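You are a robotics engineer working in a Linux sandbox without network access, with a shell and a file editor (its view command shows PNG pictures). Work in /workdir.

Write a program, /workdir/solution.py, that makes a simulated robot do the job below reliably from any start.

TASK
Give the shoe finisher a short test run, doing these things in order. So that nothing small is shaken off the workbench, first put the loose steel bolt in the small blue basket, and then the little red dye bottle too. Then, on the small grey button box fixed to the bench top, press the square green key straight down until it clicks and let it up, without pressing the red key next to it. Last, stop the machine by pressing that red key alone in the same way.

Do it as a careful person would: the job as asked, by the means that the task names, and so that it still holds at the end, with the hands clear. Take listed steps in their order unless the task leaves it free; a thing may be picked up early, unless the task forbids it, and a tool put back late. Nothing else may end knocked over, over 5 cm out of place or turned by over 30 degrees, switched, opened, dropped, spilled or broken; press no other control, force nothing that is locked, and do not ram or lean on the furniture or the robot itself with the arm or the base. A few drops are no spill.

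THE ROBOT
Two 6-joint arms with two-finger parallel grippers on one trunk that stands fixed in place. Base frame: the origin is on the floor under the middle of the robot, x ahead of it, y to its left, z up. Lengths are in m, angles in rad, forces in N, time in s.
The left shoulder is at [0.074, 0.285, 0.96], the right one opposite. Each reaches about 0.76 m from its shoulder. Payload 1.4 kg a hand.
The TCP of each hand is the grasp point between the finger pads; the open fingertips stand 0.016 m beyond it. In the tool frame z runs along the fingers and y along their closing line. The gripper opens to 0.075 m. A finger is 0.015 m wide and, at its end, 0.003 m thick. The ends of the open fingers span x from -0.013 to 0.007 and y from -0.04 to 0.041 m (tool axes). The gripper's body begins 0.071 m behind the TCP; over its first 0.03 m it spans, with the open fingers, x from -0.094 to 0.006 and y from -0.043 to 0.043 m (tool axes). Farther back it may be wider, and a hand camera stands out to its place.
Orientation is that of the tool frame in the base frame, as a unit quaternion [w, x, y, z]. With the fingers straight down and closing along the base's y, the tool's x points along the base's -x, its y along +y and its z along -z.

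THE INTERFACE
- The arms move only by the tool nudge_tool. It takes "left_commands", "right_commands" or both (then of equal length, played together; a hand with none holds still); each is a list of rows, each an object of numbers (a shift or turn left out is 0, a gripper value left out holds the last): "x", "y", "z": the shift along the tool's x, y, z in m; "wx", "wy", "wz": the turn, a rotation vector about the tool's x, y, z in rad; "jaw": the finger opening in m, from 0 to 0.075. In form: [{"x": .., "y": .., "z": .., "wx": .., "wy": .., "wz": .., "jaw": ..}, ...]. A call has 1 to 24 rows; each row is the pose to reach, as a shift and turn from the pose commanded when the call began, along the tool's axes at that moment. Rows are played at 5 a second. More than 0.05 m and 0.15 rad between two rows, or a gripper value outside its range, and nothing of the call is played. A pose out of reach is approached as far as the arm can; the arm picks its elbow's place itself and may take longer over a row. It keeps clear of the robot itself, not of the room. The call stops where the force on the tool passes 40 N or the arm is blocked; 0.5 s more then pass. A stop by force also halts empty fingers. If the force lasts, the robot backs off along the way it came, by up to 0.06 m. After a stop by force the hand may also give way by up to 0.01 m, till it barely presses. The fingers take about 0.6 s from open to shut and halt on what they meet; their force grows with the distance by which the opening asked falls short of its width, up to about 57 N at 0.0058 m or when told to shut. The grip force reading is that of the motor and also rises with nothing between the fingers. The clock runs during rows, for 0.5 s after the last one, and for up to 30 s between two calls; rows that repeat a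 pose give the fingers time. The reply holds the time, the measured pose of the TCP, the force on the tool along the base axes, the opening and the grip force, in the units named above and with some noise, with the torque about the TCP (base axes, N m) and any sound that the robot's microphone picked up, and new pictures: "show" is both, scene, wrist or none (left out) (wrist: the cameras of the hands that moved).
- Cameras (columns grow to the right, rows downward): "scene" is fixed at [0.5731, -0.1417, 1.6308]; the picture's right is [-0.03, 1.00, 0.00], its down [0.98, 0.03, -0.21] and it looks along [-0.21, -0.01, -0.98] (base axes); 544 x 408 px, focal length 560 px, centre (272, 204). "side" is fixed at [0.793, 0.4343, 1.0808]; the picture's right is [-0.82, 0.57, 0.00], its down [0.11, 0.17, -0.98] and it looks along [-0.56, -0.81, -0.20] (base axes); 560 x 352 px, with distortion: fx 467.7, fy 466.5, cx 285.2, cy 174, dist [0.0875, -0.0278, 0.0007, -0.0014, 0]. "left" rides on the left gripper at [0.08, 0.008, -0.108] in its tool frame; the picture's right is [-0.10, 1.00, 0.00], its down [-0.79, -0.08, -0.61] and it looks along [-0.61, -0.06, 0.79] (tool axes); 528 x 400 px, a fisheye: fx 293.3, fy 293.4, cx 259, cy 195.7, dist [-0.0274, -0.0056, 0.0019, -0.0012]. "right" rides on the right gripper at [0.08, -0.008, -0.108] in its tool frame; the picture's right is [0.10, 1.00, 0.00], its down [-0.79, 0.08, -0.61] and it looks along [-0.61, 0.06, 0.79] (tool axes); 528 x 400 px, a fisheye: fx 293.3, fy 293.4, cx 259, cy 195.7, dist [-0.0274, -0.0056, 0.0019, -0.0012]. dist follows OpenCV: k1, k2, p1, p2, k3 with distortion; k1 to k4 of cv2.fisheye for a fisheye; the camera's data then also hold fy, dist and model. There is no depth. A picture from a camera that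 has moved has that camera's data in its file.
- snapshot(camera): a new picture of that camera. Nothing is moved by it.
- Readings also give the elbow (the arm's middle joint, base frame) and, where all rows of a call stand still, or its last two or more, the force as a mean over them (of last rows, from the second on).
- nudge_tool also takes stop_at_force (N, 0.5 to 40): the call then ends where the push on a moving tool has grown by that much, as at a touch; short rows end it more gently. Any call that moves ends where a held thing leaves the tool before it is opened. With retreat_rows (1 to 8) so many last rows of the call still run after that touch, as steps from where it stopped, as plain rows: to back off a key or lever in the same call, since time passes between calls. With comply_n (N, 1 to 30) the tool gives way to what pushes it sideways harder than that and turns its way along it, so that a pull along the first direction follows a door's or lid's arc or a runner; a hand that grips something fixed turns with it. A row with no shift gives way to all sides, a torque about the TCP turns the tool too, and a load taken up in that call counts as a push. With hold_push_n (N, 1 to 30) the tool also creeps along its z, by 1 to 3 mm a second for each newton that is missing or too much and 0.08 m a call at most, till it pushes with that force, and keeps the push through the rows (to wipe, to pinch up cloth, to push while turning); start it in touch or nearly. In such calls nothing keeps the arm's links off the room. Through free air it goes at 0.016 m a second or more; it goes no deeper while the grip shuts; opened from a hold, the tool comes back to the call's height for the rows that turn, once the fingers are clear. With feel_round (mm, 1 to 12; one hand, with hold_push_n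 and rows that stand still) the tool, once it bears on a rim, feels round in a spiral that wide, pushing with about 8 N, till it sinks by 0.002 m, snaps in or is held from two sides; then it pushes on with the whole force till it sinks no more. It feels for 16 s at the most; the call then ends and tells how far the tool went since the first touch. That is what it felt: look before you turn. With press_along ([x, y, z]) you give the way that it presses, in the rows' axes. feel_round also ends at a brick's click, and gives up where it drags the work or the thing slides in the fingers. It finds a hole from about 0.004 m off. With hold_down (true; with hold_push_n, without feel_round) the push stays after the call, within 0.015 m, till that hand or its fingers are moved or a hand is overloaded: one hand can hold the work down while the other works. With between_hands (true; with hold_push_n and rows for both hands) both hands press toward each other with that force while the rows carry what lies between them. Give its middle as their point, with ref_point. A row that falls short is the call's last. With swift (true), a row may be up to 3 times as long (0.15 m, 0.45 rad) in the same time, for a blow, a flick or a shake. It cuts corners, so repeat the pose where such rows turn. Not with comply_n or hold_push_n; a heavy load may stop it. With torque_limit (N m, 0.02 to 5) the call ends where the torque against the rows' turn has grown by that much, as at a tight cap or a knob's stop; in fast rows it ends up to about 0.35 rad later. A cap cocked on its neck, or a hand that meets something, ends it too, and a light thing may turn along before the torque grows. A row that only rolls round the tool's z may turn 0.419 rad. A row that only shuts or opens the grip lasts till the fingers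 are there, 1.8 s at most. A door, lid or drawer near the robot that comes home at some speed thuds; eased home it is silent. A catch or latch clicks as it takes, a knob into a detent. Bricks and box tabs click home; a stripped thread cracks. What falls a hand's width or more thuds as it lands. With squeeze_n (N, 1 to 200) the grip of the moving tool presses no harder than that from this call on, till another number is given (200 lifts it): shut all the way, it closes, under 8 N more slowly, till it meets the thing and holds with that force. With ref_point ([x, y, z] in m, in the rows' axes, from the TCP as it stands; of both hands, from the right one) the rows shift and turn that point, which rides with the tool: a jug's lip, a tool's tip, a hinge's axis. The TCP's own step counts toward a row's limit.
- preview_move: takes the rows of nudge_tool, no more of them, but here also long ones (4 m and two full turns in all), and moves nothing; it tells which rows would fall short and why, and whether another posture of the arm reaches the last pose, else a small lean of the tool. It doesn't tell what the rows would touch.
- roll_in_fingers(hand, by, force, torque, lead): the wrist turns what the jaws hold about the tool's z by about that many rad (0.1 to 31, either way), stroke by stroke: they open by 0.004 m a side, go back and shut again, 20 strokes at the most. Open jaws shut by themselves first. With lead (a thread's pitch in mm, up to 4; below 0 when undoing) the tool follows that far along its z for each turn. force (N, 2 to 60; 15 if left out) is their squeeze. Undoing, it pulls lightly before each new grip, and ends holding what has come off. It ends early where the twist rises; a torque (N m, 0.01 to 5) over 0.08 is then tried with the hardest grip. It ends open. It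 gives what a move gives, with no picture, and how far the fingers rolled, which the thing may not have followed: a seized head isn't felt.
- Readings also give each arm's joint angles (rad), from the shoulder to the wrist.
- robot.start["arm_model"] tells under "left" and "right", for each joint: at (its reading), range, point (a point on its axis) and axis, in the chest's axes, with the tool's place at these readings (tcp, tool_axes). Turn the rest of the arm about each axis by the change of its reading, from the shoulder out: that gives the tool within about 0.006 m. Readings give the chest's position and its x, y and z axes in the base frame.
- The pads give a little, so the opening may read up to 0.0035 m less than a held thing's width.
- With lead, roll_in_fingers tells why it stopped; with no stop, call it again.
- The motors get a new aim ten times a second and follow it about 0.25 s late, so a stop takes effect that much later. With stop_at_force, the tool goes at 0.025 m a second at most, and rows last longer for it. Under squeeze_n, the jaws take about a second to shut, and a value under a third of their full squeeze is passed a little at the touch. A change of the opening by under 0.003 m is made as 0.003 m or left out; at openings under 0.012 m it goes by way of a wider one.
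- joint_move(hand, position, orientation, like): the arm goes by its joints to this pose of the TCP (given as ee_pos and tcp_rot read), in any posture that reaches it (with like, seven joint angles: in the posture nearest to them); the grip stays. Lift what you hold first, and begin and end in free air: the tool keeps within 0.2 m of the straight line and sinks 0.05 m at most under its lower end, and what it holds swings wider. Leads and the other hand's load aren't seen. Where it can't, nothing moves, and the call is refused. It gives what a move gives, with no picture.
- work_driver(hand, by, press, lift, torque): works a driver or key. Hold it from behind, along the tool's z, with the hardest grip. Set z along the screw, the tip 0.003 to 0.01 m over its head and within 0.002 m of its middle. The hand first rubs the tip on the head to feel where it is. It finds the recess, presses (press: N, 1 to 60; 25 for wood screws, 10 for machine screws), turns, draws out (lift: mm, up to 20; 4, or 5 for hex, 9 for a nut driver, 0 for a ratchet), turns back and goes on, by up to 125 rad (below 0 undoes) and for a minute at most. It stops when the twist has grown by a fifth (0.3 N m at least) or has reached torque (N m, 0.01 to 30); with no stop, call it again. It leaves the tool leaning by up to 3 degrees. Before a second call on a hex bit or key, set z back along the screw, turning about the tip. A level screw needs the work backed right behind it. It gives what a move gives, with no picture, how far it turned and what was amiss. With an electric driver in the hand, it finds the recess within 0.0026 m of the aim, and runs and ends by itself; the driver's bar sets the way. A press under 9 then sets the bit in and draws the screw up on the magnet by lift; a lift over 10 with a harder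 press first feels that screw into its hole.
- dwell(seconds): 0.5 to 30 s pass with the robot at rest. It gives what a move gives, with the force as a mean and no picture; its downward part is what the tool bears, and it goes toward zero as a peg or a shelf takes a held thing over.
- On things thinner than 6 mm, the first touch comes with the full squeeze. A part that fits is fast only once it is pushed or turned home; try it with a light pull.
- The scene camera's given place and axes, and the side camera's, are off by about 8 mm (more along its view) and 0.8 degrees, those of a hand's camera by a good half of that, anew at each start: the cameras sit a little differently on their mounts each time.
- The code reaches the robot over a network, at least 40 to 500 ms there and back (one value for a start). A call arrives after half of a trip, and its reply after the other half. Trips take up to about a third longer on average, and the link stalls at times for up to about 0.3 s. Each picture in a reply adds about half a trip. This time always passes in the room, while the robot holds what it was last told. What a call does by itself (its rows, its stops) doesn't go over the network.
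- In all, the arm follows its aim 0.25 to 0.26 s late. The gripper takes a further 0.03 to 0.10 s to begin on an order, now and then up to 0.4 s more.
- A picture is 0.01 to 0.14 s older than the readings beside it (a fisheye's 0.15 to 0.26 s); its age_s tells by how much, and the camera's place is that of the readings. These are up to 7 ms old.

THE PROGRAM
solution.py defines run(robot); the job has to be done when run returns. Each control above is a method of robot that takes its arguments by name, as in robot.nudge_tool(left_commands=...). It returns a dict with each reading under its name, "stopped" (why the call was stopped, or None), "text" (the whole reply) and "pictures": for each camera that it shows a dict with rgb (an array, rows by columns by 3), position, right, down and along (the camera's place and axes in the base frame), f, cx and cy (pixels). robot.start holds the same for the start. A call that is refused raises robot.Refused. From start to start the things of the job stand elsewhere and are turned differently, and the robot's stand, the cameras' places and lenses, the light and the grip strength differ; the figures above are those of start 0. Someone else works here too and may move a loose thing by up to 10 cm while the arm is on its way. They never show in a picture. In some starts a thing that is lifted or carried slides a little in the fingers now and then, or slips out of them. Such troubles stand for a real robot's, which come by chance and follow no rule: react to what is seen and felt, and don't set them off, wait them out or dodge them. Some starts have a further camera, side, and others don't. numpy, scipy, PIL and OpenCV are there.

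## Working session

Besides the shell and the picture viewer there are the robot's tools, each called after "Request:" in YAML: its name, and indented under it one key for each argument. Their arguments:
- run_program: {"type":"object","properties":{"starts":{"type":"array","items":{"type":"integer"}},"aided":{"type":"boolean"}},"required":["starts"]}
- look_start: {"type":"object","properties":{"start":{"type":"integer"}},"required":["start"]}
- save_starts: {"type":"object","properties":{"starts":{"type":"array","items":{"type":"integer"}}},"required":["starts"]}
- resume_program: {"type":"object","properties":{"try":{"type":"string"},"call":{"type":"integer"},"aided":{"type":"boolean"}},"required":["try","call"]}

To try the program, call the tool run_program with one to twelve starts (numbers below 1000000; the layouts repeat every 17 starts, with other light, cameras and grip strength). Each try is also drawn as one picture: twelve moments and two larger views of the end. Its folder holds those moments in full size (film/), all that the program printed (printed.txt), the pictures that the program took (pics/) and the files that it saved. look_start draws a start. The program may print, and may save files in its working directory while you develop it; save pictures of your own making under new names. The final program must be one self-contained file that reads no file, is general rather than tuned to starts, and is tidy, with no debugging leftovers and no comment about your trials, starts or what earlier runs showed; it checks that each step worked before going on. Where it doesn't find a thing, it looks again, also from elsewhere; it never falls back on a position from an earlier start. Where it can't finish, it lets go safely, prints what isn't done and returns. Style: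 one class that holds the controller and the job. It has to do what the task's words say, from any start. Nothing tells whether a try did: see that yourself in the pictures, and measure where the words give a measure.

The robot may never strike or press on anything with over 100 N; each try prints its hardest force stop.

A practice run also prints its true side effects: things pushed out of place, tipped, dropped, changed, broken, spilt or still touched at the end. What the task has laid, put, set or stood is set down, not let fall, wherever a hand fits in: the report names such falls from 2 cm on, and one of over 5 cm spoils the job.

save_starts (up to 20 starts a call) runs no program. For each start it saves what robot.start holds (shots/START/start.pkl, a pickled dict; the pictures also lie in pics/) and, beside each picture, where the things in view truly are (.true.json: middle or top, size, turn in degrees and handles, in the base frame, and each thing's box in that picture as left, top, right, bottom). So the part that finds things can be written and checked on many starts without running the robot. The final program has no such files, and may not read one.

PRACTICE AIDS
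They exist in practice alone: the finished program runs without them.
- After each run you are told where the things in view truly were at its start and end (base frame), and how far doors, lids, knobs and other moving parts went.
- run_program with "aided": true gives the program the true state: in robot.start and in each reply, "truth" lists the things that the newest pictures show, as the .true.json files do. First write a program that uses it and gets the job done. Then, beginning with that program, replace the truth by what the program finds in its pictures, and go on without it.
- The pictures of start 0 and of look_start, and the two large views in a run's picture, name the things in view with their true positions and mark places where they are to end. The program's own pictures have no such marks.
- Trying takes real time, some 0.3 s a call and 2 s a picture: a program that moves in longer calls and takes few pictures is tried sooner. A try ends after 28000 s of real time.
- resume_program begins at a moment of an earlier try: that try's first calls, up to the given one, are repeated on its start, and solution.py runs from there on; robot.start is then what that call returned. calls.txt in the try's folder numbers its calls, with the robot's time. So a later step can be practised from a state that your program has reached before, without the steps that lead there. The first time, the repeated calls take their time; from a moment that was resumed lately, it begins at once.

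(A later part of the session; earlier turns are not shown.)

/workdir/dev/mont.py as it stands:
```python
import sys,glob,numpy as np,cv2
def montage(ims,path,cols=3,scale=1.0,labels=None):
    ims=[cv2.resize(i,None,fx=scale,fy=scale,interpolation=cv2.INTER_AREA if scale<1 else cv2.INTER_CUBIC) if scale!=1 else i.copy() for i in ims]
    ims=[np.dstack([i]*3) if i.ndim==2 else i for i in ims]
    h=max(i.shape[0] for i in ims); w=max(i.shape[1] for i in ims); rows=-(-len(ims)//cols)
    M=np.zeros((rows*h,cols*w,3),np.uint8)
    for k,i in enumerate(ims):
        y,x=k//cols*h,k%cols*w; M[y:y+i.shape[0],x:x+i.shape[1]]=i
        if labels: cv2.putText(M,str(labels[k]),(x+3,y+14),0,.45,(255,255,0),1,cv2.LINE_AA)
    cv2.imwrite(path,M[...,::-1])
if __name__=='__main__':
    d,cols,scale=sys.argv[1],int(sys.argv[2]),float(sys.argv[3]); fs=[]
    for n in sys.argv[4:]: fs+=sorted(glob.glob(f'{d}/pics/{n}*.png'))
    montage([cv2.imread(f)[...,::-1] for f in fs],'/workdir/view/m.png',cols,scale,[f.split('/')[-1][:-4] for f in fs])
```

View /workdir/view/m.png

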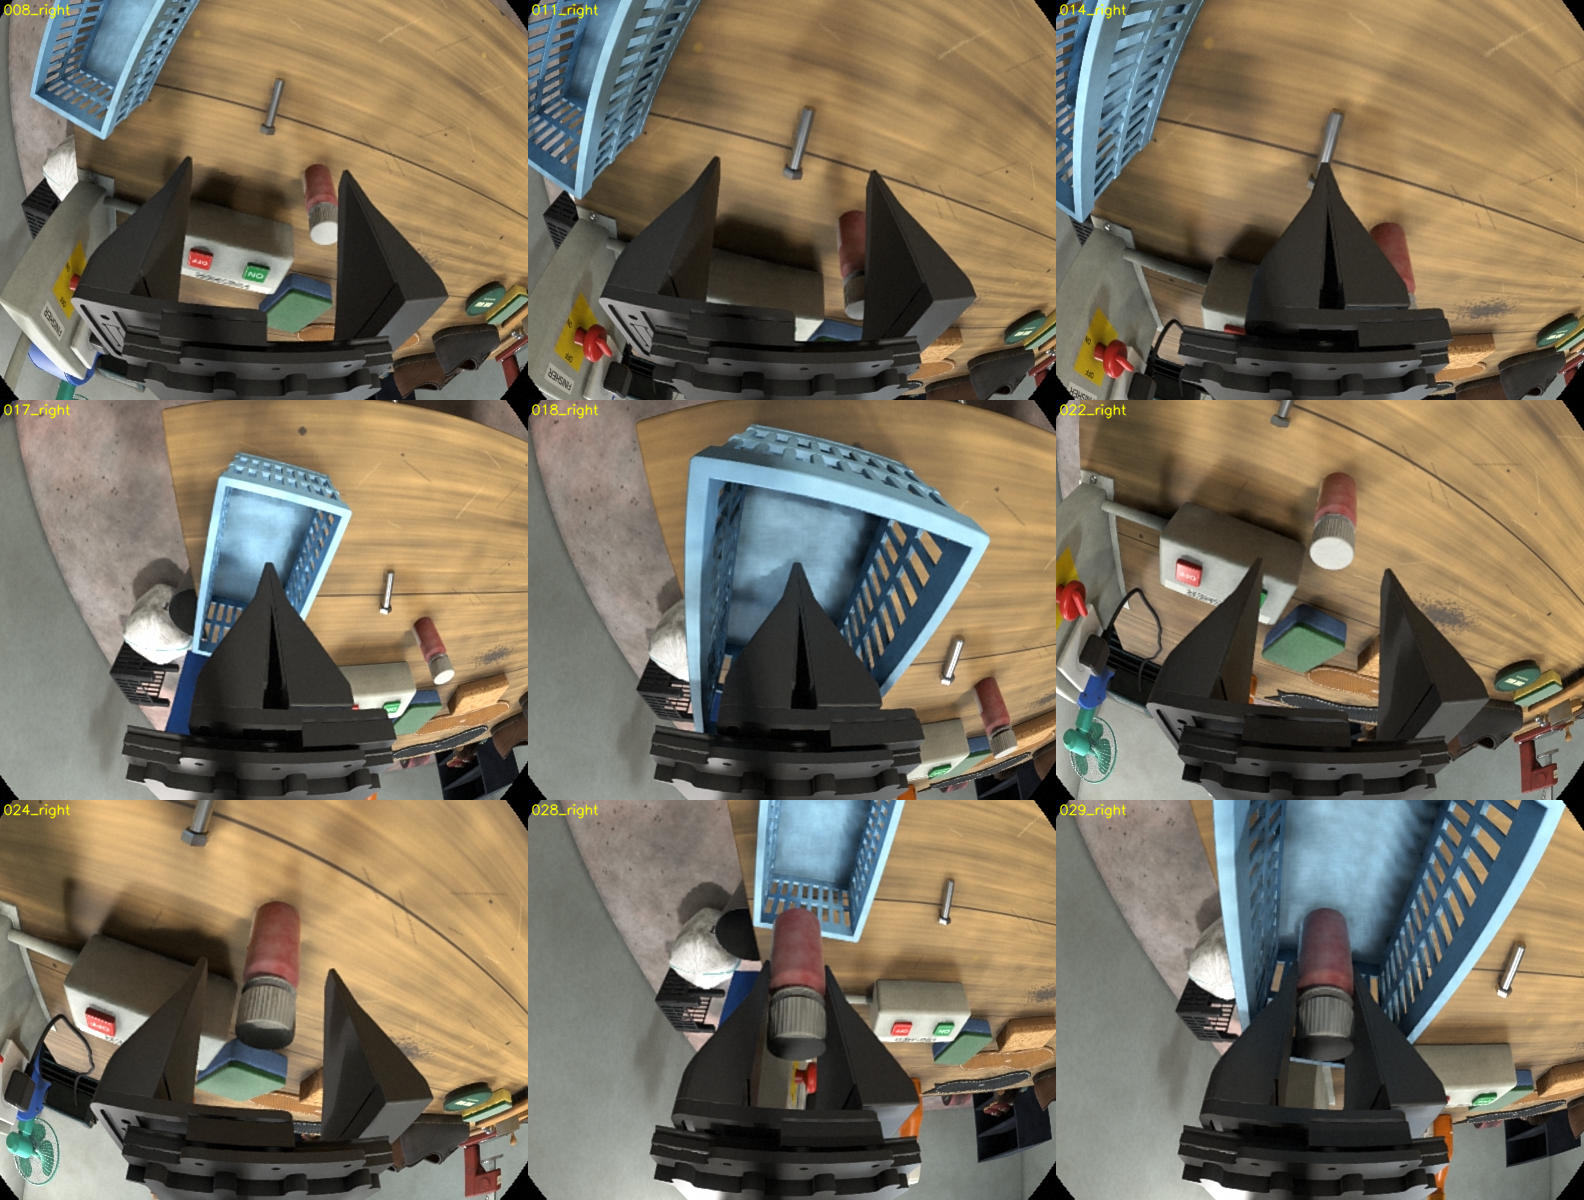

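```bash
cd /workdir
cat > solution.py <<'E'
import numpy as np, pickle, os, sys, time
from scipy.spatial.transform import Rotation as Rot
LOG=[]
def quat(q): return Rot.from_quat([q[1],q[2],q[3],q[0]]).as_matrix()
def orient(yaw,pitch=0.,roll=0.):
    return (Rot.from_euler('z',yaw)*Rot.from_euler('x',roll)*Rot.from_euler('y',np.pi-pitch)).as_matrix()
class X:
    def __init__(s,r):
        s.r=r; s.last=r.start; s.cmd={h:s.pose(h) for h in ('left','right')}; LOG.append(('start',None,None,r.start))
    def pose(s,h): return np.array(s.last[h+'_ee_pos']),quat(s.last[h+'_tcp_rot'])
    def move(s,h,p,R=None,jaw=None,step=.03,tag='',hold=0,**kw):
        p0,R0=s.cmd[h]; R=R0 if R is None else R; p=np.array(p,float)
        d=R0.T@(p-p0); w=Rot.from_matrix(R0.T@R).as_rotvec()
        n=int(max(1,np.ceil(np.linalg.norm(d)/step),np.ceil(np.linalg.norm(w)/.13)))
        rows=[]
        for i in list(range(1,n+1))+[n]*hold:
            row=dict(zip(['x','y','z','wx','wy','wz'],map(float,np.r_[d,w]*i/n)))
            if jaw is not None: row['jaw']=jaw
            rows.append(row)
        rep=s.r.nudge_tool(**{h+'_commands':rows},**kw); s.last=rep; s.cmd[h]=(p,R)
        LOG.append((tag,h,(p,R),rep))
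        if rep['stopped']: print(tag,rep['stopped'])
        return rep
def run(robot):
    x=X(robot); rng=np.random.default_rng(int(1e4*abs(robot.start['left_ee_pos'][1])))
    try:
        print(robot.preview_move(right_commands=[{'z':.05},{'x':-.5}])['text'])
        x.move('left',[.24,.42,1.0],tag='park'); x.move('right',[.24,-.42,1.0],orient(0),tag='park')
        x.last=robot.snapshot(camera='scene'); LOG.append(('scene',None,None,x.last)); print(x.last.keys())
        for h,sg in (('right',-1),('left',1)):
            for k in range(7):
                az=-sg*rng.uniform(.35,.8); r=rng.uniform(.38,.54); pitch=max(0,(r-.43)*3.5)
                p=np.array([.06+r*np.cos(az),sg*.3+r*np.sin(az),.93]); R=orient(az+(rng.uniform(-1.3,1.3) if r<.46 else 0),pitch)
                x.move(h,p,R,tag='far',show='wrist')
                x.move(h,p,R,tag='wait',hold=3)
                x.move(h,p+[0,0,-.05],R,tag='down',step=.015,show='wrist')
                for i in range(4): x.move(h,x.cmd[h][0]+[0,0,.004],R,tag='up4')
                for i in range(4): x.move(h,x.cmd[h][0]+rng.normal(0,.006,3)*[1,1,.3],R,tag='small')
                x.move(h,p,R,tag='up',show='wrist')
            x.move(h,[.24,sg*.42,1.0],orient(0),tag='park')
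    finally:
        pickle.dump(LOG,open('log.pkl','wb'))
E
```

```text
(no output)
```

Request:
run_program:
  starts: [0,5]
  aided: true

```text
start 0: the program ran to its end; ended at 199 s after 174 calls; force stops 0; side effects: none; picture: runs/003_start0/film.png
truly, at the start (base frame, m): bolt middle [0.468, -0.122, 0.746], turned 93.0 degrees; small basket middle [0.415, -0.241, 0.777], turned -107.0 degrees; small dye bottle middle [0.52, -0.064, 0.776], turned 90.0 degrees; green bench button middle [0.609, -0.093, 0.793], slid to -0.0 (shut 0.0, open 0.005); red bench button middle [0.609, -0.147, 0.793], slid to -0.0 (shut 0.0, open 0.005); bottle cap middle [0.52, -0.064, 0.808], turned 90.0 degrees; red isolator switch middle [0.645, -0.249, 0.84], turned to 90.0 degrees (shut 0.0, open 90.0); top narrow drawer middle [0.451, -0.145, 0.601], slid to 0.0 (shut 0.0, open 0.27)
truly, at the end (base frame, m): bolt middle [0.468, -0.122, 0.746], turned 93.0 degrees; small basket middle [0.415, -0.241, 0.777], turned -107.0 degrees; small dye bottle middle [0.52, -0.064, 0.776], turned 90.0 degrees; green bench button middle [0.609, -0.093, 0.793], slid to -0.0 (shut 0.0, open 0.005); red bench button middle [0.609, -0.147, 0.793], slid to -0.0 (shut 0.0, open 0.005)
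truly, parts that move: green bench button slides from 0 (shut) to 5 (open) mm: -0 at the start, -0 to -0 on the way, -0 at the end; red bench button slides from 0 (shut) to 5 (open) mm: -0 at the start, -0 to -0 on the way, -0 at the end; red isolator switch turns from 0 (shut) to 90 (open) degrees: 90 at the start, 90 to 90 on the way, 90 at the end; top narrow drawer slides from 0 (shut) to 270 (open) mm: 0 at the start, 0 to 0 on the way, 0 at the end; sole heel turns from 0 (shut) to 50 (open) degrees: 0 at the start, 0 to 0 on the way, 0 at the end; sole waist turns from 0 (shut) to 50 (open) degrees: -0 at the start, -0 to -0 on the way, -0 at the end; second narrow drawer slides from 0 (shut) to 270 (open) mm: 0 at the start, 0 to 0 on the way, 0 at the end; sole ball turns from 0 (shut) to 50 (open) degrees: 0 at the start, 0 to 0 on the way, 0 at the end
right hand would fall short: row 2 (row 2: joint 4 at its end (1 is at the shoulder); short by 0.341 m and 0.0 rad; no clear posture reaches the last pose from here)
dict_keys(['stopped', 'text', 'taken', 'truth', 'pictures'])

start 5: the program ran to its end; ended at 203 s after 174 calls; force stops 0; side effects: none; picture: runs/003_start5/film.png
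truly, at the start (base frame, m): bolt middle [0.519, -0.095, 0.746], turned -40.0 degrees; small basket middle [0.438, -0.212, 0.777], turned -114.0 degrees; small dye bottle middle [0.52, 0.001, 0.776], turned 90.0 degrees; green bench button middle [0.609, -0.093, 0.793], slid to -0.0 (shut 0.0, open 0.005); red bench button middle [0.609, -0.147, 0.793], slid to -0.0 (shut 0.0, open 0.005); bottle cap middle [0.52, 0.001, 0.808], turned 90.0 degrees; red isolator switch middle [0.645, -0.249, 0.84], turned to 90.0 degrees (shut 0.0, open 90.0); top narrow drawer middle [0.451, -0.145, 0.601], slid to 0.0 (shut 0.0, open 0.27)
truly, at the end (base frame, m): bolt middle [0.519, -0.095, 0.746], turned -40.0 degrees; small basket middle [0.438, -0.212, 0.777], turned -114.0 degrees; small dye bottle middle [0.52, 0.001, 0.776], turned 90.0 degrees; green bench button middle [0.609, -0.093, 0.793], slid to -0.0 (shut 0.0, open 0.005); red bench button middle [0.609, -0.147, 0.793], slid to -0.0 (shut 0.0, open 0.005)
truly, parts that move: green bench button slides from 0 (shut) to 5 (open) mm: -0 at the start, -0 to -0 on the way, -0 at the end; red bench button slides from 0 (shut) to 5 (open) mm: -0 at the start, -0 to -0 on the way, -0 at the end; red isolator switch turns from 0 (shut) to 90 (open) degrees: 90 at the start, 90 to 90 on the way, 90 at the end; top narrow drawer slides from 0 (shut) to 270 (open) mm: 0 at the start, 0 to 0 on the way, 0 at the end; sole heel turns from 0 (shut) to 50 (open) degrees: 0 at the start, 0 to 0 on the way, 0 at the end; sole waist turns from 0 (shut) to 50 (open) degrees: -0 at the start, -0 to -0 on the way, -0 at the end; second narrow drawer slides from 0 (shut) to 270 (open) mm: 0 at the start, 0 to 0 on the way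, 0 at the end; sole ball turns from 0 (shut) to 50 (open) degrees: 0 at the start, 0 to 0 on the way, 0 at the end
right hand would fall short: row 2 (row 2: joint 4 at its end (1 is at the shoulder); short by 0.367 m and 0.0 rad; no clear posture reaches the last pose from here)
dict_keys(['stopped', 'text', 'taken', 'truth', 'pictures'])
```

```bash
cd /workdir; cat > dev/kin.py <<'E'
import numpy as np
from scipy.spatial.transform import Rotation as Rot
def quat(q): return Rot.from_quat([q[1],q[2],q[3],q[0]]).as_matrix()
J=[0,1,3,4,5,6]
class Arm:
    def __init__(s,start,h):
        m=start['arm_model'][h]; c=np.array(start['chest position']).round(3)
        s.at=np.array(m['at'])[J]; s.pt=np.array(m['point'])[J]+c; s.ax=np.array(m['axis'])[J]; s.ax/=np.linalg.norm(s.ax,axis=1)[:,None]
        s.tcp=np.array(m['tcp'])+c; s.R=Rot.from_matrix(np.array(m['tool_axes']).T).as_matrix(); s.rng=np.array(m['range'])[J]
    def fk(s,q):
        R=np.eye(3); t=np.zeros(3); A=[];P=[]
        for a,p,d in zip(s.ax,s.pt,q-s.at):
            A.append(R@a); P.append(R@p+t)
            Q=Rot.from_rotvec(a*d).as_matrix(); t=t+R@(p-Q@p); R=R@Q
        p=R@s.tcp+t; A=np.array(A)
        return p,R@s.R,np.vstack([np.cross(A,p-np.array(P)).T,A.T])
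    def ik(s,p,R,q):
        q=np.array(q,float)
        for i in range(20):
            p1,R1,Jm=s.fk(q); e=np.r_[p-p1,Rot.from_matrix(R@R1.T).as_rotvec()]
            if np.abs(e).max()<1e-6: break
            q+=np.linalg.solve(Jm,e)
        return q
E
cat > dev/fr.py <<'E'
import pickle,sys; sys.path.insert(0,'dev')
from kin import *
import matplotlib; 
E
python3 -c "import matplotlib" ; python3 - <<'E'
import pickle,sys; sys.path.insert(0,'/workdir/dev')
from kin import *
np.set_printoptions(linewidth=200,suppress=True,precision=1)
L=pickle.load(open('/workdir/runs/003_start0/log.pkl','rb')); st=L[0][3]
for h in ('right',):
    A=Arm(st,h); qp=np.array(st[h+'_joint angles'])[J]; n=0
    for tag,hh,c,r in L[1:]:
        if hh!=h: continue
        q=np.array(r[h+'_joint angles'])[J]; qc=A.ik(*c,q); p,R,Jm=A.fk(q)
        qm=A.ik(np.array(r[h+'_ee_pos']),quat(r[h+'_tcp_rot']),q)
        tau=Jm.T@np.r_[r[h+'_wrist_force'],r[h+'_torque']]
        print(f'{tag:5s}','dq',np.round(1e3*(q-qp)).astype(int),'e',np.round(1e3*(qc-qm)).astype(int),'tau',np.round(tau,1),'dp',1e3*(r[h+'_ee_pos']-c[0]),'fk',np.round(1e3*np.linalg.norm(p-r[h+'_ee_pos']),1)); qp=q; n+=1
        if n>38: break
E
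```

```text
park  dq [-910 -136  171  -21    8 -907] e [ -2   1 -11  -2  -4  -6] tau [-0.2  0.6  1.6  0.7  0.   0.1] dp [-2.7  1.5 -1.9] fk 0.5
far   dq [ 1034  1009 -1195    54    -8   487] e [ 4  5  3 -2  5  0] tau [-0.1  1.8  3.3  3.3  0.   0.1] dp [ 0.9 -0.9  2.8] fk 0.6
wait  dq [ 1  0 -4  0  0  0] e [4 6 3 0 4 0] tau [-0.1  1.   1.7  1.7 -0.   0. ] dp [ 1.1 -0.7  3.1] fk 0.3
down  dq [   2  -19  283 -234    0    0] e [  3 -21   4  -5   6  -2] tau [ 0.2 -0.7 -2.2 -2.2 -0.1  0.1] dp [-1.3 -1.2 -8. ] fk 0.4
up4   dq [-2  0 -7 11  0  0] e [  3 -23   2  -4   5   0] tau [-0.1  1.   0.5 -0.1  0.   0. ] dp [-1.8 -1.7 -9.6] fk 1.0
up4   dq [  2  -4 -23  17   0   0] e [  1 -16   0  -1   5  -2] tau [-0.5 -0.6 -1.9 -2.   0.1 -0. ] dp [-1.3 -0.5 -7.1] fk 0.5
up4   dq [  0   0 -14  16   0   0] e [  3 -17   1  -4   6   0] tau [-0.1  1.1  0.4 -0.3  0.   0. ] dp [-1.6 -1.3 -7.5] fk 0.5
up4   dq [ -2   0 -22  21   0   0] e [  3 -13   2  -4   4  -2] tau [ 0.1  0.9  1.   0.6 -0.1 -0. ] dp [-0.9 -1.  -5.4] fk 0.8
small dq [ 14 -65 125 -61   0   7] e [  3 -28  23 -11   7   4] tau [-0.1 -1.4 -3.4 -3.   0.  -0.1] dp [ 0.9  0.4 -6.4] fk 0.4
small dq [  7 -34  61 -26   0   5] e [  1 -27  20 -12   8   4] tau [-0.2 -1.2 -3.3 -2.9 -0.  -0. ] dp [ 0.1  0.7 -6.5] fk 0.7
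small dq [ -2 -27  54 -25   0   0] e [ -2 -21  10  -7   7  -1] tau [-0.3 -1.  -2.1 -1.6  0.1 -0. ] dp [-1.7  1.4 -6.3] fk 0.7
small dq [  2 -10  23 -12   0   2] e [  1 -25  14  -9   8   3] tau [-0.1 -0.4 -1.9 -1.9  0.  -0. ] dp [-0.6  0.4 -7.1] fk 0.5
up    dq [ -15  178 -518  312    0  -13] e [  0 -18  50 -25   6  -3] tau [-0.   1.5  2.6  2.7 -0.   0.1] dp [1.4 2.4 3.6] fk 0.6
far   dq [186  38 -68 -82   1   2] e [ -2  -7  26 -12   5  -5] tau [-0.   1.9  2.9  3.  -0.1  0. ] dp [-0.3  2.3  3.1] fk 0.4
wait  dq [ 0  0  0  0 -1  0] e [ -2  -8  28 -13   5  -5] tau [-0.   1.   1.8  2.  -0.1  0.1] dp [-0.2  2.3  3.1] fk 0.3
down  dq [  -1  -49  328 -255    0    0] e [ -1 -20  14 -12   3  -5] tau [ 0.1 -1.5 -2.4 -2.1 -0.1  0.1] dp [-1.6  0.1 -5.9] fk 0.4
up4   dq [ 0 -1 -2  9  0  0] e [  0 -20   0  -3   4  -5] tau [-0.1  2.5  2.6  1.6 -0.   0. ] dp [-2.5 -1.  -9.7] fk 0.7
up4   dq [  0  -2 -21  12   0   0] e [ -1 -15   1   1   6  -5] tau [-0.3  0.5 -0.3 -0.7  0.1 -0. ] dp [-1.4  0.8 -6.7] fk 0.3
up4   dq [ 0  0 -9 14  0  0] e [ -1 -11 -14   8   5  -5] tau [ 0.6  1.7  1.3  0.4 -0.2  0.1] dp [-2.5 -0.2 -8.7] fk 0.5
up4   dq [  0   0 -15  16   0   0] e [  0 -10 -14   8   6  -4] tau [ 0.2  1.4  1.1  0.5 -0.1  0. ] dp [-2.2 -0.5 -8.5] fk 0.4
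small dq [ -2 -52  75 -26   0   0] e [ -3 -14   3  -2   4  -7] tau [-0.1 -1.2 -3.  -2.8  0.   0.1] dp [-1.9  1.1 -5.8] fk 0.5
small dq [-14 -70 136 -65   0 -15] e [ -3 -14   2  -2   1  -7] tau [ 0.7 -1.1 -2.9 -2.7 -0.3  0.1] dp [-2.   1.  -5.8] fk 0.3
small dq [  7 -58 106 -49   0   5] e [  6 -12  -1   0   4   2] tau [-0.1 -0.8 -2.3 -2.   0.  -0. ] dp [ 0.7 -2.6 -5.6] fk 0.2
small dq [  5  18 -61  20   0   0] e [ 3 10 -5  6  5  2] tau [-0.5  1.6  3.4  2.8  0.2 -0.1] dp [ 1.1 -0.   3.3] fk 0.6
up    dq [   0  200 -506  307    0    2] e [  3  15 -23  16   4   4] tau [-0.2  2.   3.1  3.1  0.  -0. ] dp [ 0.9 -0.5  1.4] fk 0.5
far   dq [-150 -331  630  -51   -2 -932] e [ -6  -9  -6   6   6 -10] tau [ 0.4 -1.  -2.7 -2.2  0.  -0.3] dp [-2.4  2.9 -5.3] fk 0.6
wait  dq [0 0 0 0 0 0] e [ -5 -12  -3   3   8 -11] tau [ 0.5 -0.5 -1.7 -1.4 -0.1 -0.2] dp [-2.5  2.9 -5.5] fk 0.5
down  dq [  -2    0  161 -183    0    0] e [ -5  10  -1   2   6 -10] tau [-0.2 -1.1 -1.  -0.3  0.1 -0. ] dp [-1.2  3.2  3.5] fk 0.2
up4   dq [0 0 0 7 0 0] e [ -4   6 -10   9   7  -9] tau [ 0.  -0.2 -0.3 -0.2 -0.   0. ] dp [-2.1  2.3 -0.4] fk 0.4
up4   dq [ 0  0 -2 12  0  0] e [ -4   5 -21  12   8 -10] tau [-0.   0.9  1.5  0.9 -0.2  0.2] dp [-4.1  1.3 -3.2] fk 0.5
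up4   dq [ -2   0 -23  19   0  -2] e [ -3   2 -10   6   8  -9] tau [ 0.5  1.5  2.4  1.5 -0.5  0.4] dp [-2.6  1.7 -1.8] fk 0.4
up4   dq [  0  -2 -10  13   0   0] e [ -4   2 -13  10   6  -9] tau [ 0.   0.5  0.1 -0.2 -0.1  0. ] dp [-2.6  1.6 -2.6] fk 0.2
small dq [ 0 -9 22 -6  0  0] e [ -2 -17   6   0   6  -7] tau [ 0.1 -0.3 -1.6 -1.5 -0.  -0.2] dp [-0.8  1.9 -5.5] fk 0.8
small dq [ 16 -42  63 -21   0  12] e [  6 -16   9  -5   6   4] tau [-0.3 -0.7 -2.8 -2.3  0.3 -0.5] dp [ 1.2 -1.  -3.8] fk 0.3
small dq [ 4 -8 19 -8  0  2] e [  3 -16   9  -4   6   4] tau [-0.2 -0.3 -1.4 -1.1  0.1 -0.2] dp [ 0.6 -0.  -3.8] fk 0.4
small dq [ 12   0 -15  12   2   8] e [  3  -1 -10   4   7   3] tau [-0.5  1.3  2.7  1.8 -0.1  0.3] dp [-1.5 -1.2 -3. ] fk 0.3
up    dq [ -33   40 -213  159   -2  -27] e [-2 11 -9  4  5 -5] tau [-0.   1.   2.3  1.7 -0.2  0.3] dp [-2.   1.   1.8] fk 0.4
far   dq [181  -5  16  -9   2 151] e [ 2  4 -4  2  4  8] tau [ 0.1 -0.7 -1.2 -0.8  0.1 -0.1] dp [ 0.1 -0.5  0.5] fk 0.5
wait  dq [2 0 0 0 0 0] e [ 2  4 -5  2  6  8] tau [ 0.3 -0.5 -1.  -0.7 -0.  -0.1] dp [-0.1 -0.3  0.4] fk 0.3Traceback (most recent call last):
  File "<string>", line 1, in <module>
    import matplotlib
ModuleNotFoundError: No module named 'matplotlib'
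```

```bash
cd /workdir; cat > dev/fr.py <<'E'
import pickle,sys; sys.path.insert(0,'/workdir/dev')
from kin import *
from scipy.optimize import least_squares
np.set_printoptions(linewidth=200,suppress=True,precision=1)
for run in sys.argv[1:]:
  L=pickle.load(open(f'/workdir/runs/{run}/log.pkl','rb')); st=L[0][3]
  for h in ('right','left'):
    A=Arm(st,h); qp=np.array(st[h+'_joint angles'])[J]; D=[]
    p0=np.array(st[h+'_ee_pos'])
    for tag,hh,c,r in L[1:]:
        if hh!=h: continue
        q=np.array(r[h+'_joint angles'])[J]; p,R,Jm=A.fk(q)
        e=np.r_[c[0]-r[h+'_ee_pos'],Rot.from_matrix(c[1]@quat(r[h+'_tcp_rot']).T).as_rotvec()]
        if tag not in('far','park') and q[2]>.9: D.append((q,q-qp,e,np.linalg.inv(Jm),c[0]-p0,Jm))
        qp=q
    def res(x,full=False):
        o=[];oo=[]
        for q,dq,e,Ji,rel,Jm in D:
            ej=Ji@(e+np.r_[x[:3]+np.cross(x[3:6],rel),x[3:6]])
            pred=x[6:12]*np.sign(dq)+x[12:18]*Jm[2]
            m=np.abs(dq)>.0035; o+=list((ej-pred)[m]); oo.append(np.where(m,ej-pred,np.nan))
        return np.array(oo) if full else np.r_[o,x[:6]*.3,x[12:18]*.01]
    s=least_squares(res,np.zeros(18),loss='soft_l1',f_scale=.002)
    print(run,h,len(D),'off',1e3*s.x[:6],'d',1e3*s.x[6:12],'g',1e3*s.x[12:18],'rms',1e3*np.sqrt(np.nanmean(res(s.x,True)**2,0)))
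E
python3 dev/fr.py 003_start0 003_start5
```

```text
003_start0 right 61 off [ 1.3  1.5 -0.9  8.6 -2.7  0.4] d [ 3.1 13.8  7.9  5.  90.4  4.5] g [ -0.   -3.   50.7 -50.    0.  -14.4] rms [1.8 7.1 5.5 3.7 nan 2.1]
003_start0 left 26 off [-6.2  5.6  3.2 15.2  3.5 -2.5] d [   1.8   16.8   11.8    6.1 3689.     4. ] g [  -0.    87.1 -189.3  144.7    0.   -20.3] rms [2.4 6.4 5.6 4.  nan 2.6]
003_start5 right 36 off [ 6.5  3.8 -4.5  0.8 -7.4  2.3] d [   2.6   15.2    8.5    3.9 -867.8    2.9] g [ -0.  -70.8 162.3 -54.5  -0.  -19.4] rms [1.8 3.1 3.3 2.2 nan 2. ]
003_start5 left 55 off [  3.6  -2.9   0.2 -14.6  -9.1   1.3] d [   3.1   13.7    7.5    3.8 -664.2    4.6] g [   0.   -17.5   92.3 -185.    -0.     6.2] rms [2.3 7.2 5.  3.2 nan 1.9]/workdir/dev/fr.py:24: RuntimeWarning: Mean of empty slice
  print(run,h,len(D),'off',1e3*s.x[:6],'d',1e3*s.x[6:12],'g',1e3*s.x[12:18],'rms',1e3*np.sqrt(np.nanmean(res(s.x,True)**2,0)))
```

```bash
cd /workdir; cat > dev/vis.py <<'E'
import numpy as np, cv2
from scipy.spatial.transform import Rotation as Rot
def blur(a,s): return cv2.GaussianBlur(a,(0,0),s)
def disk(r): return cv2.getStructuringElement(cv2.MORPH_ELLIPSE,(2*r+1,2*r+1))
class View:
    def __init__(s,pic):
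        s.rgb=np.asarray(pic['rgb']); s.p=np.array(pic['position'],float)
        s.R=Rot.from_matrix(np.array([pic['right'],pic['down'],pic['along']]).T).as_matrix()
        s.f=np.array([pic['f'],pic.get('fy',pic['f'])]); s.c=np.array([pic['cx'],pic['cy']])-.5
        s.k=np.array(pic.get('dist',np.zeros(5))); s.fish=pic.get('model')=='fisheye'
    def project(s,P):
        q=(np.asarray(P)-s.p)@s.R
        if s.fish:
            r=np.hypot(q[...,0],q[...,1])+1e-9; t=np.arctan2(r,q[...,2]); t2=t*t; k=s.k
            g=t*(1+t2*(k[0]+t2*(k[1]+t2*(k[2]+t2*k[3]))))/r; g=np.where(t<1.3,g,1e3)
        else:
            g=1/np.maximum(q[...,2],1e-3); r2=np.minimum((q[...,0]**2+q[...,1]**2)*g*g,1); g=g*(1+r2*(s.k[0]+r2*s.k[1]))
        return q[...,:2]*g[...,None]*s.f+s.c
    def ray(s,uv):
        m=(np.asarray(uv,float)-s.c)/s.f; d=np.linalg.norm(m,axis=-1)+1e-9; t=d.copy(); k=s.k
        for _ in range(8):
            t2=t*t; t=d/(1+t2*(k[0]+t2*(k[1]+(t2*(k[2]+t2*k[3]) if s.fish else 0))))
        if not s.fish: t=np.arctan(t)
        return np.concatenate([m*(np.sin(t)/d)[...,None],np.cos(t)[...,None]],-1)@s.R.T
    def hit(s,uv,z):
        d=s.ray(uv); return s.p+d*((z-s.p[2])/d[...,2])[...,None]
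    def sample(s,im,P):
        uv=s.project(P).astype(np.float32); return cv2.remap(im,uv,None,cv2.INTER_LINEAR)
def grid(x0,y0,nx,ny,res,z):
    X,Y=np.meshgrid(x0+res*np.arange(nx),y0+res*np.arange(ny),indexing='ij')
    return np.stack([X,Y,np.full_like(X,z)],-1)
def wood(rgb):
    c=blur(rgb.astype(np.float32),1.0)+4; r,g,b=c[...,0],c[...,1],c[...,2]
    rb=np.log(r/b); rg=np.log(r/g); gb=np.log(g/b)
    m=((rb>.25)&(gb>.16)&(rg>-.02)&(rg<.5)&(gb>.6*rg)&(r>25)).astype(np.uint8)
    m=cv2.morphologyEx(m,cv2.MORPH_OPEN,disk(1)); m=cv2.morphologyEx(m,cv2.MORPH_CLOSE,disk(3))
    return cv2.erode(m,disk(2)).astype(np.float32)
def layers(v):
    return np.dstack([np.log(v.rgb.astype(np.float32)@np.float32([.4,.45,.15])+8),wood(v.rgb)])
def texture(a):
    g=a[...,0]; m=(a[...,1]>.98).astype(np.float32)
    def nb(x,s): return blur(x*m,s)/(blur(m,s)+1e-4)
    h=nb(g,.9)-nb(g,3.5)
    return h/np.sqrt(nb(h*h,7)+.004**2)*m,m
RES=.0015; X0,Y0,NX,NY=.05,-.75,620,1060
class Map:
    def __init__(s,v,z):
        s.z=z; s.G=grid(X0,Y0,NX,NY,RES,z); s.t,s.m=texture(v.sample(layers(v),s.G))
        s.gx,s.gy=np.gradient(s.t,RES)
    def flat(s,v,lay,sl):
        G=s.G[sl]; d=G-v.p; uv=v.project(G).astype(np.float32)
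        a=cv2.remap(lay[0],uv,None,cv2.INTER_LINEAR); b=cv2.remap(lay[1],uv,None,cv2.INTER_LINEAR)
        dist=np.linalg.norm(d,axis=-1); w=np.clip((v.f[0]*RES/dist-1.3)/1.7,0,1).astype(np.float32)
        a[...,0]+=w*(b[...,0]-a[...,0]); a[...,1]*=(-d[...,2]>.42*dist)
        return texture(a)
    def jac(s,v,P,piv):
        d=P-v.p; M=np.zeros(P.shape[:-1]+(3,6)); M[...,:3]=np.eye(3); r=P-piv
        for i in range(3): M[...,3+i]=np.cross(np.eye(3)[i],r)
        return M[...,:2,:]-(d[...,:2]/d[...,2:])[...,None]*M[...,2:,:]
    def register(s,v,piv,sp,sr):
        l=layers(v); lay=(l,blur(l,1.2)); piv=np.array(piv,float); tot=np.zeros(6); sig=np.r_[[sp]*3,[sr]*3]
        c=v.hit(v.c,s.z); c=(c+v.p)/2; i,j=int((c[0]-X0)/RES),int((c[1]-Y0)/RES); n=int(min(.3,1.7*(v.p[2]-s.z))/RES)
        sl=np.s_[max(i-n,0):i+n,max(j-n,0):j+n]; G=s.G[sl]; T=s.t[sl]; M=s.m[sl]
        def apply(x):
            Q=Rot.from_rotvec(x[3:]).as_matrix(); v.p=piv+Q@(v.p-piv)+x[:3]; v.R=Q@v.R; piv[:]+=x[:3]; tot[:]+=x
        rng=np.random.default_rng(0)
        for S,sg in ((36,sig),(12,np.minimum(sig,np.r_[[.005]*3,[.02]*3]))):
            t,m=s.flat(v,lay,sl); h=12; Tp=np.pad(T,S); C=[];P=[]
            for a in range(h,t.shape[0]-h,16):
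                for b in range(h,t.shape[1]-h,16):
                    if m[a-h:a+h,b-h:b+h].mean()>.7:
                        C.append(cv2.matchTemplate(Tp[a-h:a+h+2*S,b-h:b+h+2*S],t[a-h:a+h,b-h:b+h],cv2.TM_CCORR)/(4*h*h)); P.append(G[a,b])
            if len(C)<6: return 0,0,None
            C=np.maximum(np.array(C),0)**2; Jm=s.jac(v,np.array(P),piv)/RES; mu=np.zeros(6); cov=np.diag(sg**2); idx=np.arange(len(C))
            for sm in ((3,2.5,2,1.5,1.2,1,.7,.5) if S>20 else (1.5,1,.7,.5)):
                Cs=np.array([blur(c,sm) for c in C]); x=rng.multivariate_normal(mu,cov,3000)
                d=np.clip(np.rint((x@Jm.reshape(-1,6).T).reshape(len(x),-1,2)).astype(int)+S,0,2*S)
                sc=Cs[idx,d[...,0],d[...,1]].sum(1); top=x[np.argsort(-sc)[:60]]; mu=top.mean(0); cov=np.cov(top.T)*1.3+np.diag((sg*.02)**2)
            apply(top[0])
        for it in range(8):
            t,m=s.flat(v,lay,sl); m=m*M
            cc=blur(t*T,7)/np.sqrt(blur(t*t*m,7)*blur(T*T*m,7)+1e-3); w=np.clip(cc-.2,0,1)**2*cv2.erode(m,disk(1)); k=w>0
            if k.sum()<200: return 0,0,None
            tx,ty=np.gradient(t,RES); Jp=s.jac(v,G[k],piv)
            A=np.einsum('ni,nij->nj',np.stack([s.gx[sl][k],s.gy[sl][k]],1),Jp); B=np.einsum('ni,nij->nj',np.stack([tx[k],ty[k]],1),Jp)
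            Hm=((A*w[k,None]).T@B); Hm=(Hm+Hm.T)/2/20+np.diag(1/sig**2)
            x=np.linalg.solve(Hm,((A+B)/2).T@(w[k]*(t-T)[k])/20-tot/sig**2); apply(x)
            if np.abs(x/[1,1,1,5,5,5]).max()<1e-4: break
        s.dbg=(t,T,cc*m)
        return (cc*m).sum()/m.sum(),((cc>.5)*m).sum()*RES**2,np.sqrt(np.abs(np.diag(np.linalg.inv(Hm))))
E
cat > dev/treg.py <<'E'
import pickle,sys,time; sys.path.insert(0,'/workdir/dev')
from kin import *; from vis import *; from mont import montage
np.set_printoptions(linewidth=200,suppress=True,precision=1)
run=sys.argv[1]; L=pickle.load(open(f'/workdir/runs/{run}/log.pkl','rb'))
L=[(l[0],l[-1]) for l in L]
sc=[r for t,r in L if t=='scene'] or [L[0][1]]
mp=Map(View(sc[0]['pictures']['scene']),.74); ims=[]
for n,(tag,r) in enumerate(L):
    for h in ('right','left'):
        if h in r.get('pictures',{}):
            v=View(r['pictures'][h]); p=np.array(r[h+'_ee_pos']); R0=v.R.copy(); p0=v.p.copy(); t0=time.time()
            q=mp.register(v,p,.012,.045); Q=v.R@R0.T; tcp=v.p+Q@(p-p0)
            print(n,tag,h,(1e3*p).round(0),'dp',1e3*(tcp-p),'dR',np.degrees(Rot.from_matrix(Q).as_rotvec()),'cc %.2f area %.0f'%(q[0],q[1]*1e4),None if q[2] is None else q[2]*np.r_[[1e3]*3,[57]*3],'%.1fs'%(time.time()-t0))
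            if n in map(int,sys.argv[2:]): ims+=[np.clip(128+50*a,0,255).astype(np.uint8) for a in mp.dbg[:2]]+[np.clip(255*mp.dbg[2],0,255).astype(np.uint8)]
if ims: montage(ims,'/workdir/view/m.png',3)
E
python3 dev/treg.py 002_start0 8 13 24
```

```text
0 start right [ 281. -181. 1006.] dp [-11.7 -24.    3.4] dR [-3.5 -0.8  6.8] cc 0.76 area 831 [0.8 1.6 1.9 0.3 0.2 0.1] 0.3s
0 start left [ 270.   25. 1008.] dp [-19.  -12.    3.9] dR [-0.1  1.6  5.4] cc 0.70 area 1253 [0.5 1.5 1.2 0.2 0.2 0.1] 0.4s
4 fix right [ 466. -123.  917.] dp [-10.2 -19.7  -0.4] dR [-3.6 -0.4  7.2] cc 0.84 area 1064 [0.5 0.7 0.6 0.1 0.2 0.1] 0.3s
7 fix right [ 467. -123.  860.] dp [-10.4 -21.2  -1.7] dR [-3.6 -0.2  7.3] cc 0.83 area 905 [0.4 0.6 0.5 0.1 0.2 0.1] 0.3s
10 fix right [ 466. -123.  797.] dp [-10.9 -22.3  -2. ] dR [-3.4 -0.3  7.2] cc 0.73 area 617 [0.4 0.7 0.5 0.2 0.2 0.1] 0.2s
11 near right [ 472. -122.  780.] dp [-11.3 -21.7  -0.8] dR [-3.7 -0.3  7.2] cc 0.77 area 602 [0.3 0.7 0.4 0.1 0.2 0.1] 0.2s
12 touch right [ 470. -121.  775.] dp [-10.3 -22.7  -2.9] dR [-3.6 -0.5  7.1] cc 0.75 area 562 [0.3 0.7 0.4 0.1 0.2 0.1] 0.2s
13 shut right [ 471. -120.  776.] dp [-10.6 -23.   -2.7] dR [-3.6 -0.4  7.1] cc 0.81 area 643 [0.3 0.7 0.4 0.1 0.2 0.1] 0.2s
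14 lift right [ 466. -122.  867.] dp [ -9.4 -22.6  -2.7] dR [-3.6 -0.2  7.1] cc 0.82 area 1092 [0.3 0.5 0.5 0.1 0.1 0.1] 0.3s
16 over right [ 383. -230.  854.] dp [-16.7 -25.5   2.5] dR [-3.6  0.7  7.2] cc 0.83 area 753 [0.5 0.8 0.8 0.2 0.2 0.1] 0.2s
17 in right [ 382. -234.  768.] dp [-15.2 -25.7  -1.2] dR [-3.3  0.   7.1] cc 0.81 area 274 [0.7 1.2 1.3 0.4 0.4 0.3] 0.2s
18 open right [ 381. -234.  768.] dp [-14.9 -26.1  -1.2] dR [-3.3  0.1  7.1] cc 0.81 area 273 [0.8 1.2 1.4 0.4 0.4 0.3] 0.1s
19 out right [ 376. -231.  872.] dp [-13.6 -26.6  -1.8] dR [-3.3  0.   7. ] cc 0.81 area 759 [0.5 0.9 0.8 0.2 0.2 0.1] 0.2s
21 bottle right [516. -66. 849.] dp [ -9.7 -21.9  -4.2] dR [-5.2 -0.2  6. ] cc 0.76 area 897 [0.3 0.6 0.4 0.1 0.2 0.1] 0.3s
23 bottle right [521. -64. 791.] dp [ -8.6 -20.4  -0.5] dR [-4.9 -1.   6.1] cc 0.68 area 520 [0.3 0.8 0.5 0.2 0.2 0.1] 0.2s
24 shut right [521. -64. 789.] dp [ -8.9 -20.7  -1.8] dR [-5.  -0.9  6.1] cc 0.67 area 523 [0.3 0.8 0.4 0.2 0.2 0.1] 0.2s
25 lift right [521. -64. 889.] dp [ -8.1 -20.   -4.7] dR [-5.1 -0.8  6.1] cc 0.82 area 977 [0.4 0.6 0.5 0.1 0.2 0.1] 0.3s
27 over right [ 432. -246.  884.] dp [-13.9 -24.1   3.2] dR [-4.8  1.   6.2] cc 0.83 area 568 [1.  1.5 1.2 0.3 0.3 0.2] 0.2s
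28 in right [ 439. -246.  791.] dp [-16.  -22.1   1.4] dR [-5.   0.6  5.5] cc 0.78 area 176 [2.  2.6 2.7 0.6 0.7 0.8] 0.1s
29 open right [ 439. -246.  790.] dp [-15.8 -22.5   0.6] dR [-5.   0.6  5.6] cc 0.79 area 175 [2.  2.6 2.7 0.6 0.7 0.8] 0.2s
30 out right [ 429. -250.  868.] dp [-12.7 -24.6   0.2] dR [-4.6  0.7  6.3] cc 0.83 area 312 [1.7 2.8 2.5 0.5 0.4 0.4] 0.2s
33 green right [607. -93. 827.] dp [ -6.8 -18.9  -0.6] dR [-6.2 -0.9  4.8] cc 0.82 area 346 [0.8 1.  0.6 0.2 0.4 0.2] 0.2s
34 press right [614. -92. 808.] dp [ -8.7 -17.6  -0.7] dR [-6.2 -1.1  4.8] cc 0.82 area 252 [0.8 1.1 0.6 0.2 0.4 0.3] 0.2s
35 up right [606. -96. 841.] dp [ -6.8 -16.3  -3.5] dR [-6.1 -0.9  5.1] cc 0.82 area 398 [0.8 0.9 0.6 0.2 0.4 0.2] 0.2s
39 red right [ 607. -147.  832.] dp [ -8.4 -16.9  -1.4] dR [-6.3 -0.8  4.9] cc 0.79 area 303 [1.  1.  0.8 0.2 0.4 0.2] 0.2s
40 press right [ 614. -146.  811.] dp [ -8.  -18.   -0.5] dR [-6.1 -0.8  4.9] cc 0.76 area 212 [1.1 1.2 0.8 0.4 0.5 0.4] 0.1s
41 up right [ 606. -148.  840.] dp [ -6.8 -18.   -1.8] dR [-6.1 -0.9  5. ] cc 0.79 area 343 [1.  1.  0.8 0.2 0.4 0.2] 0.2s
```

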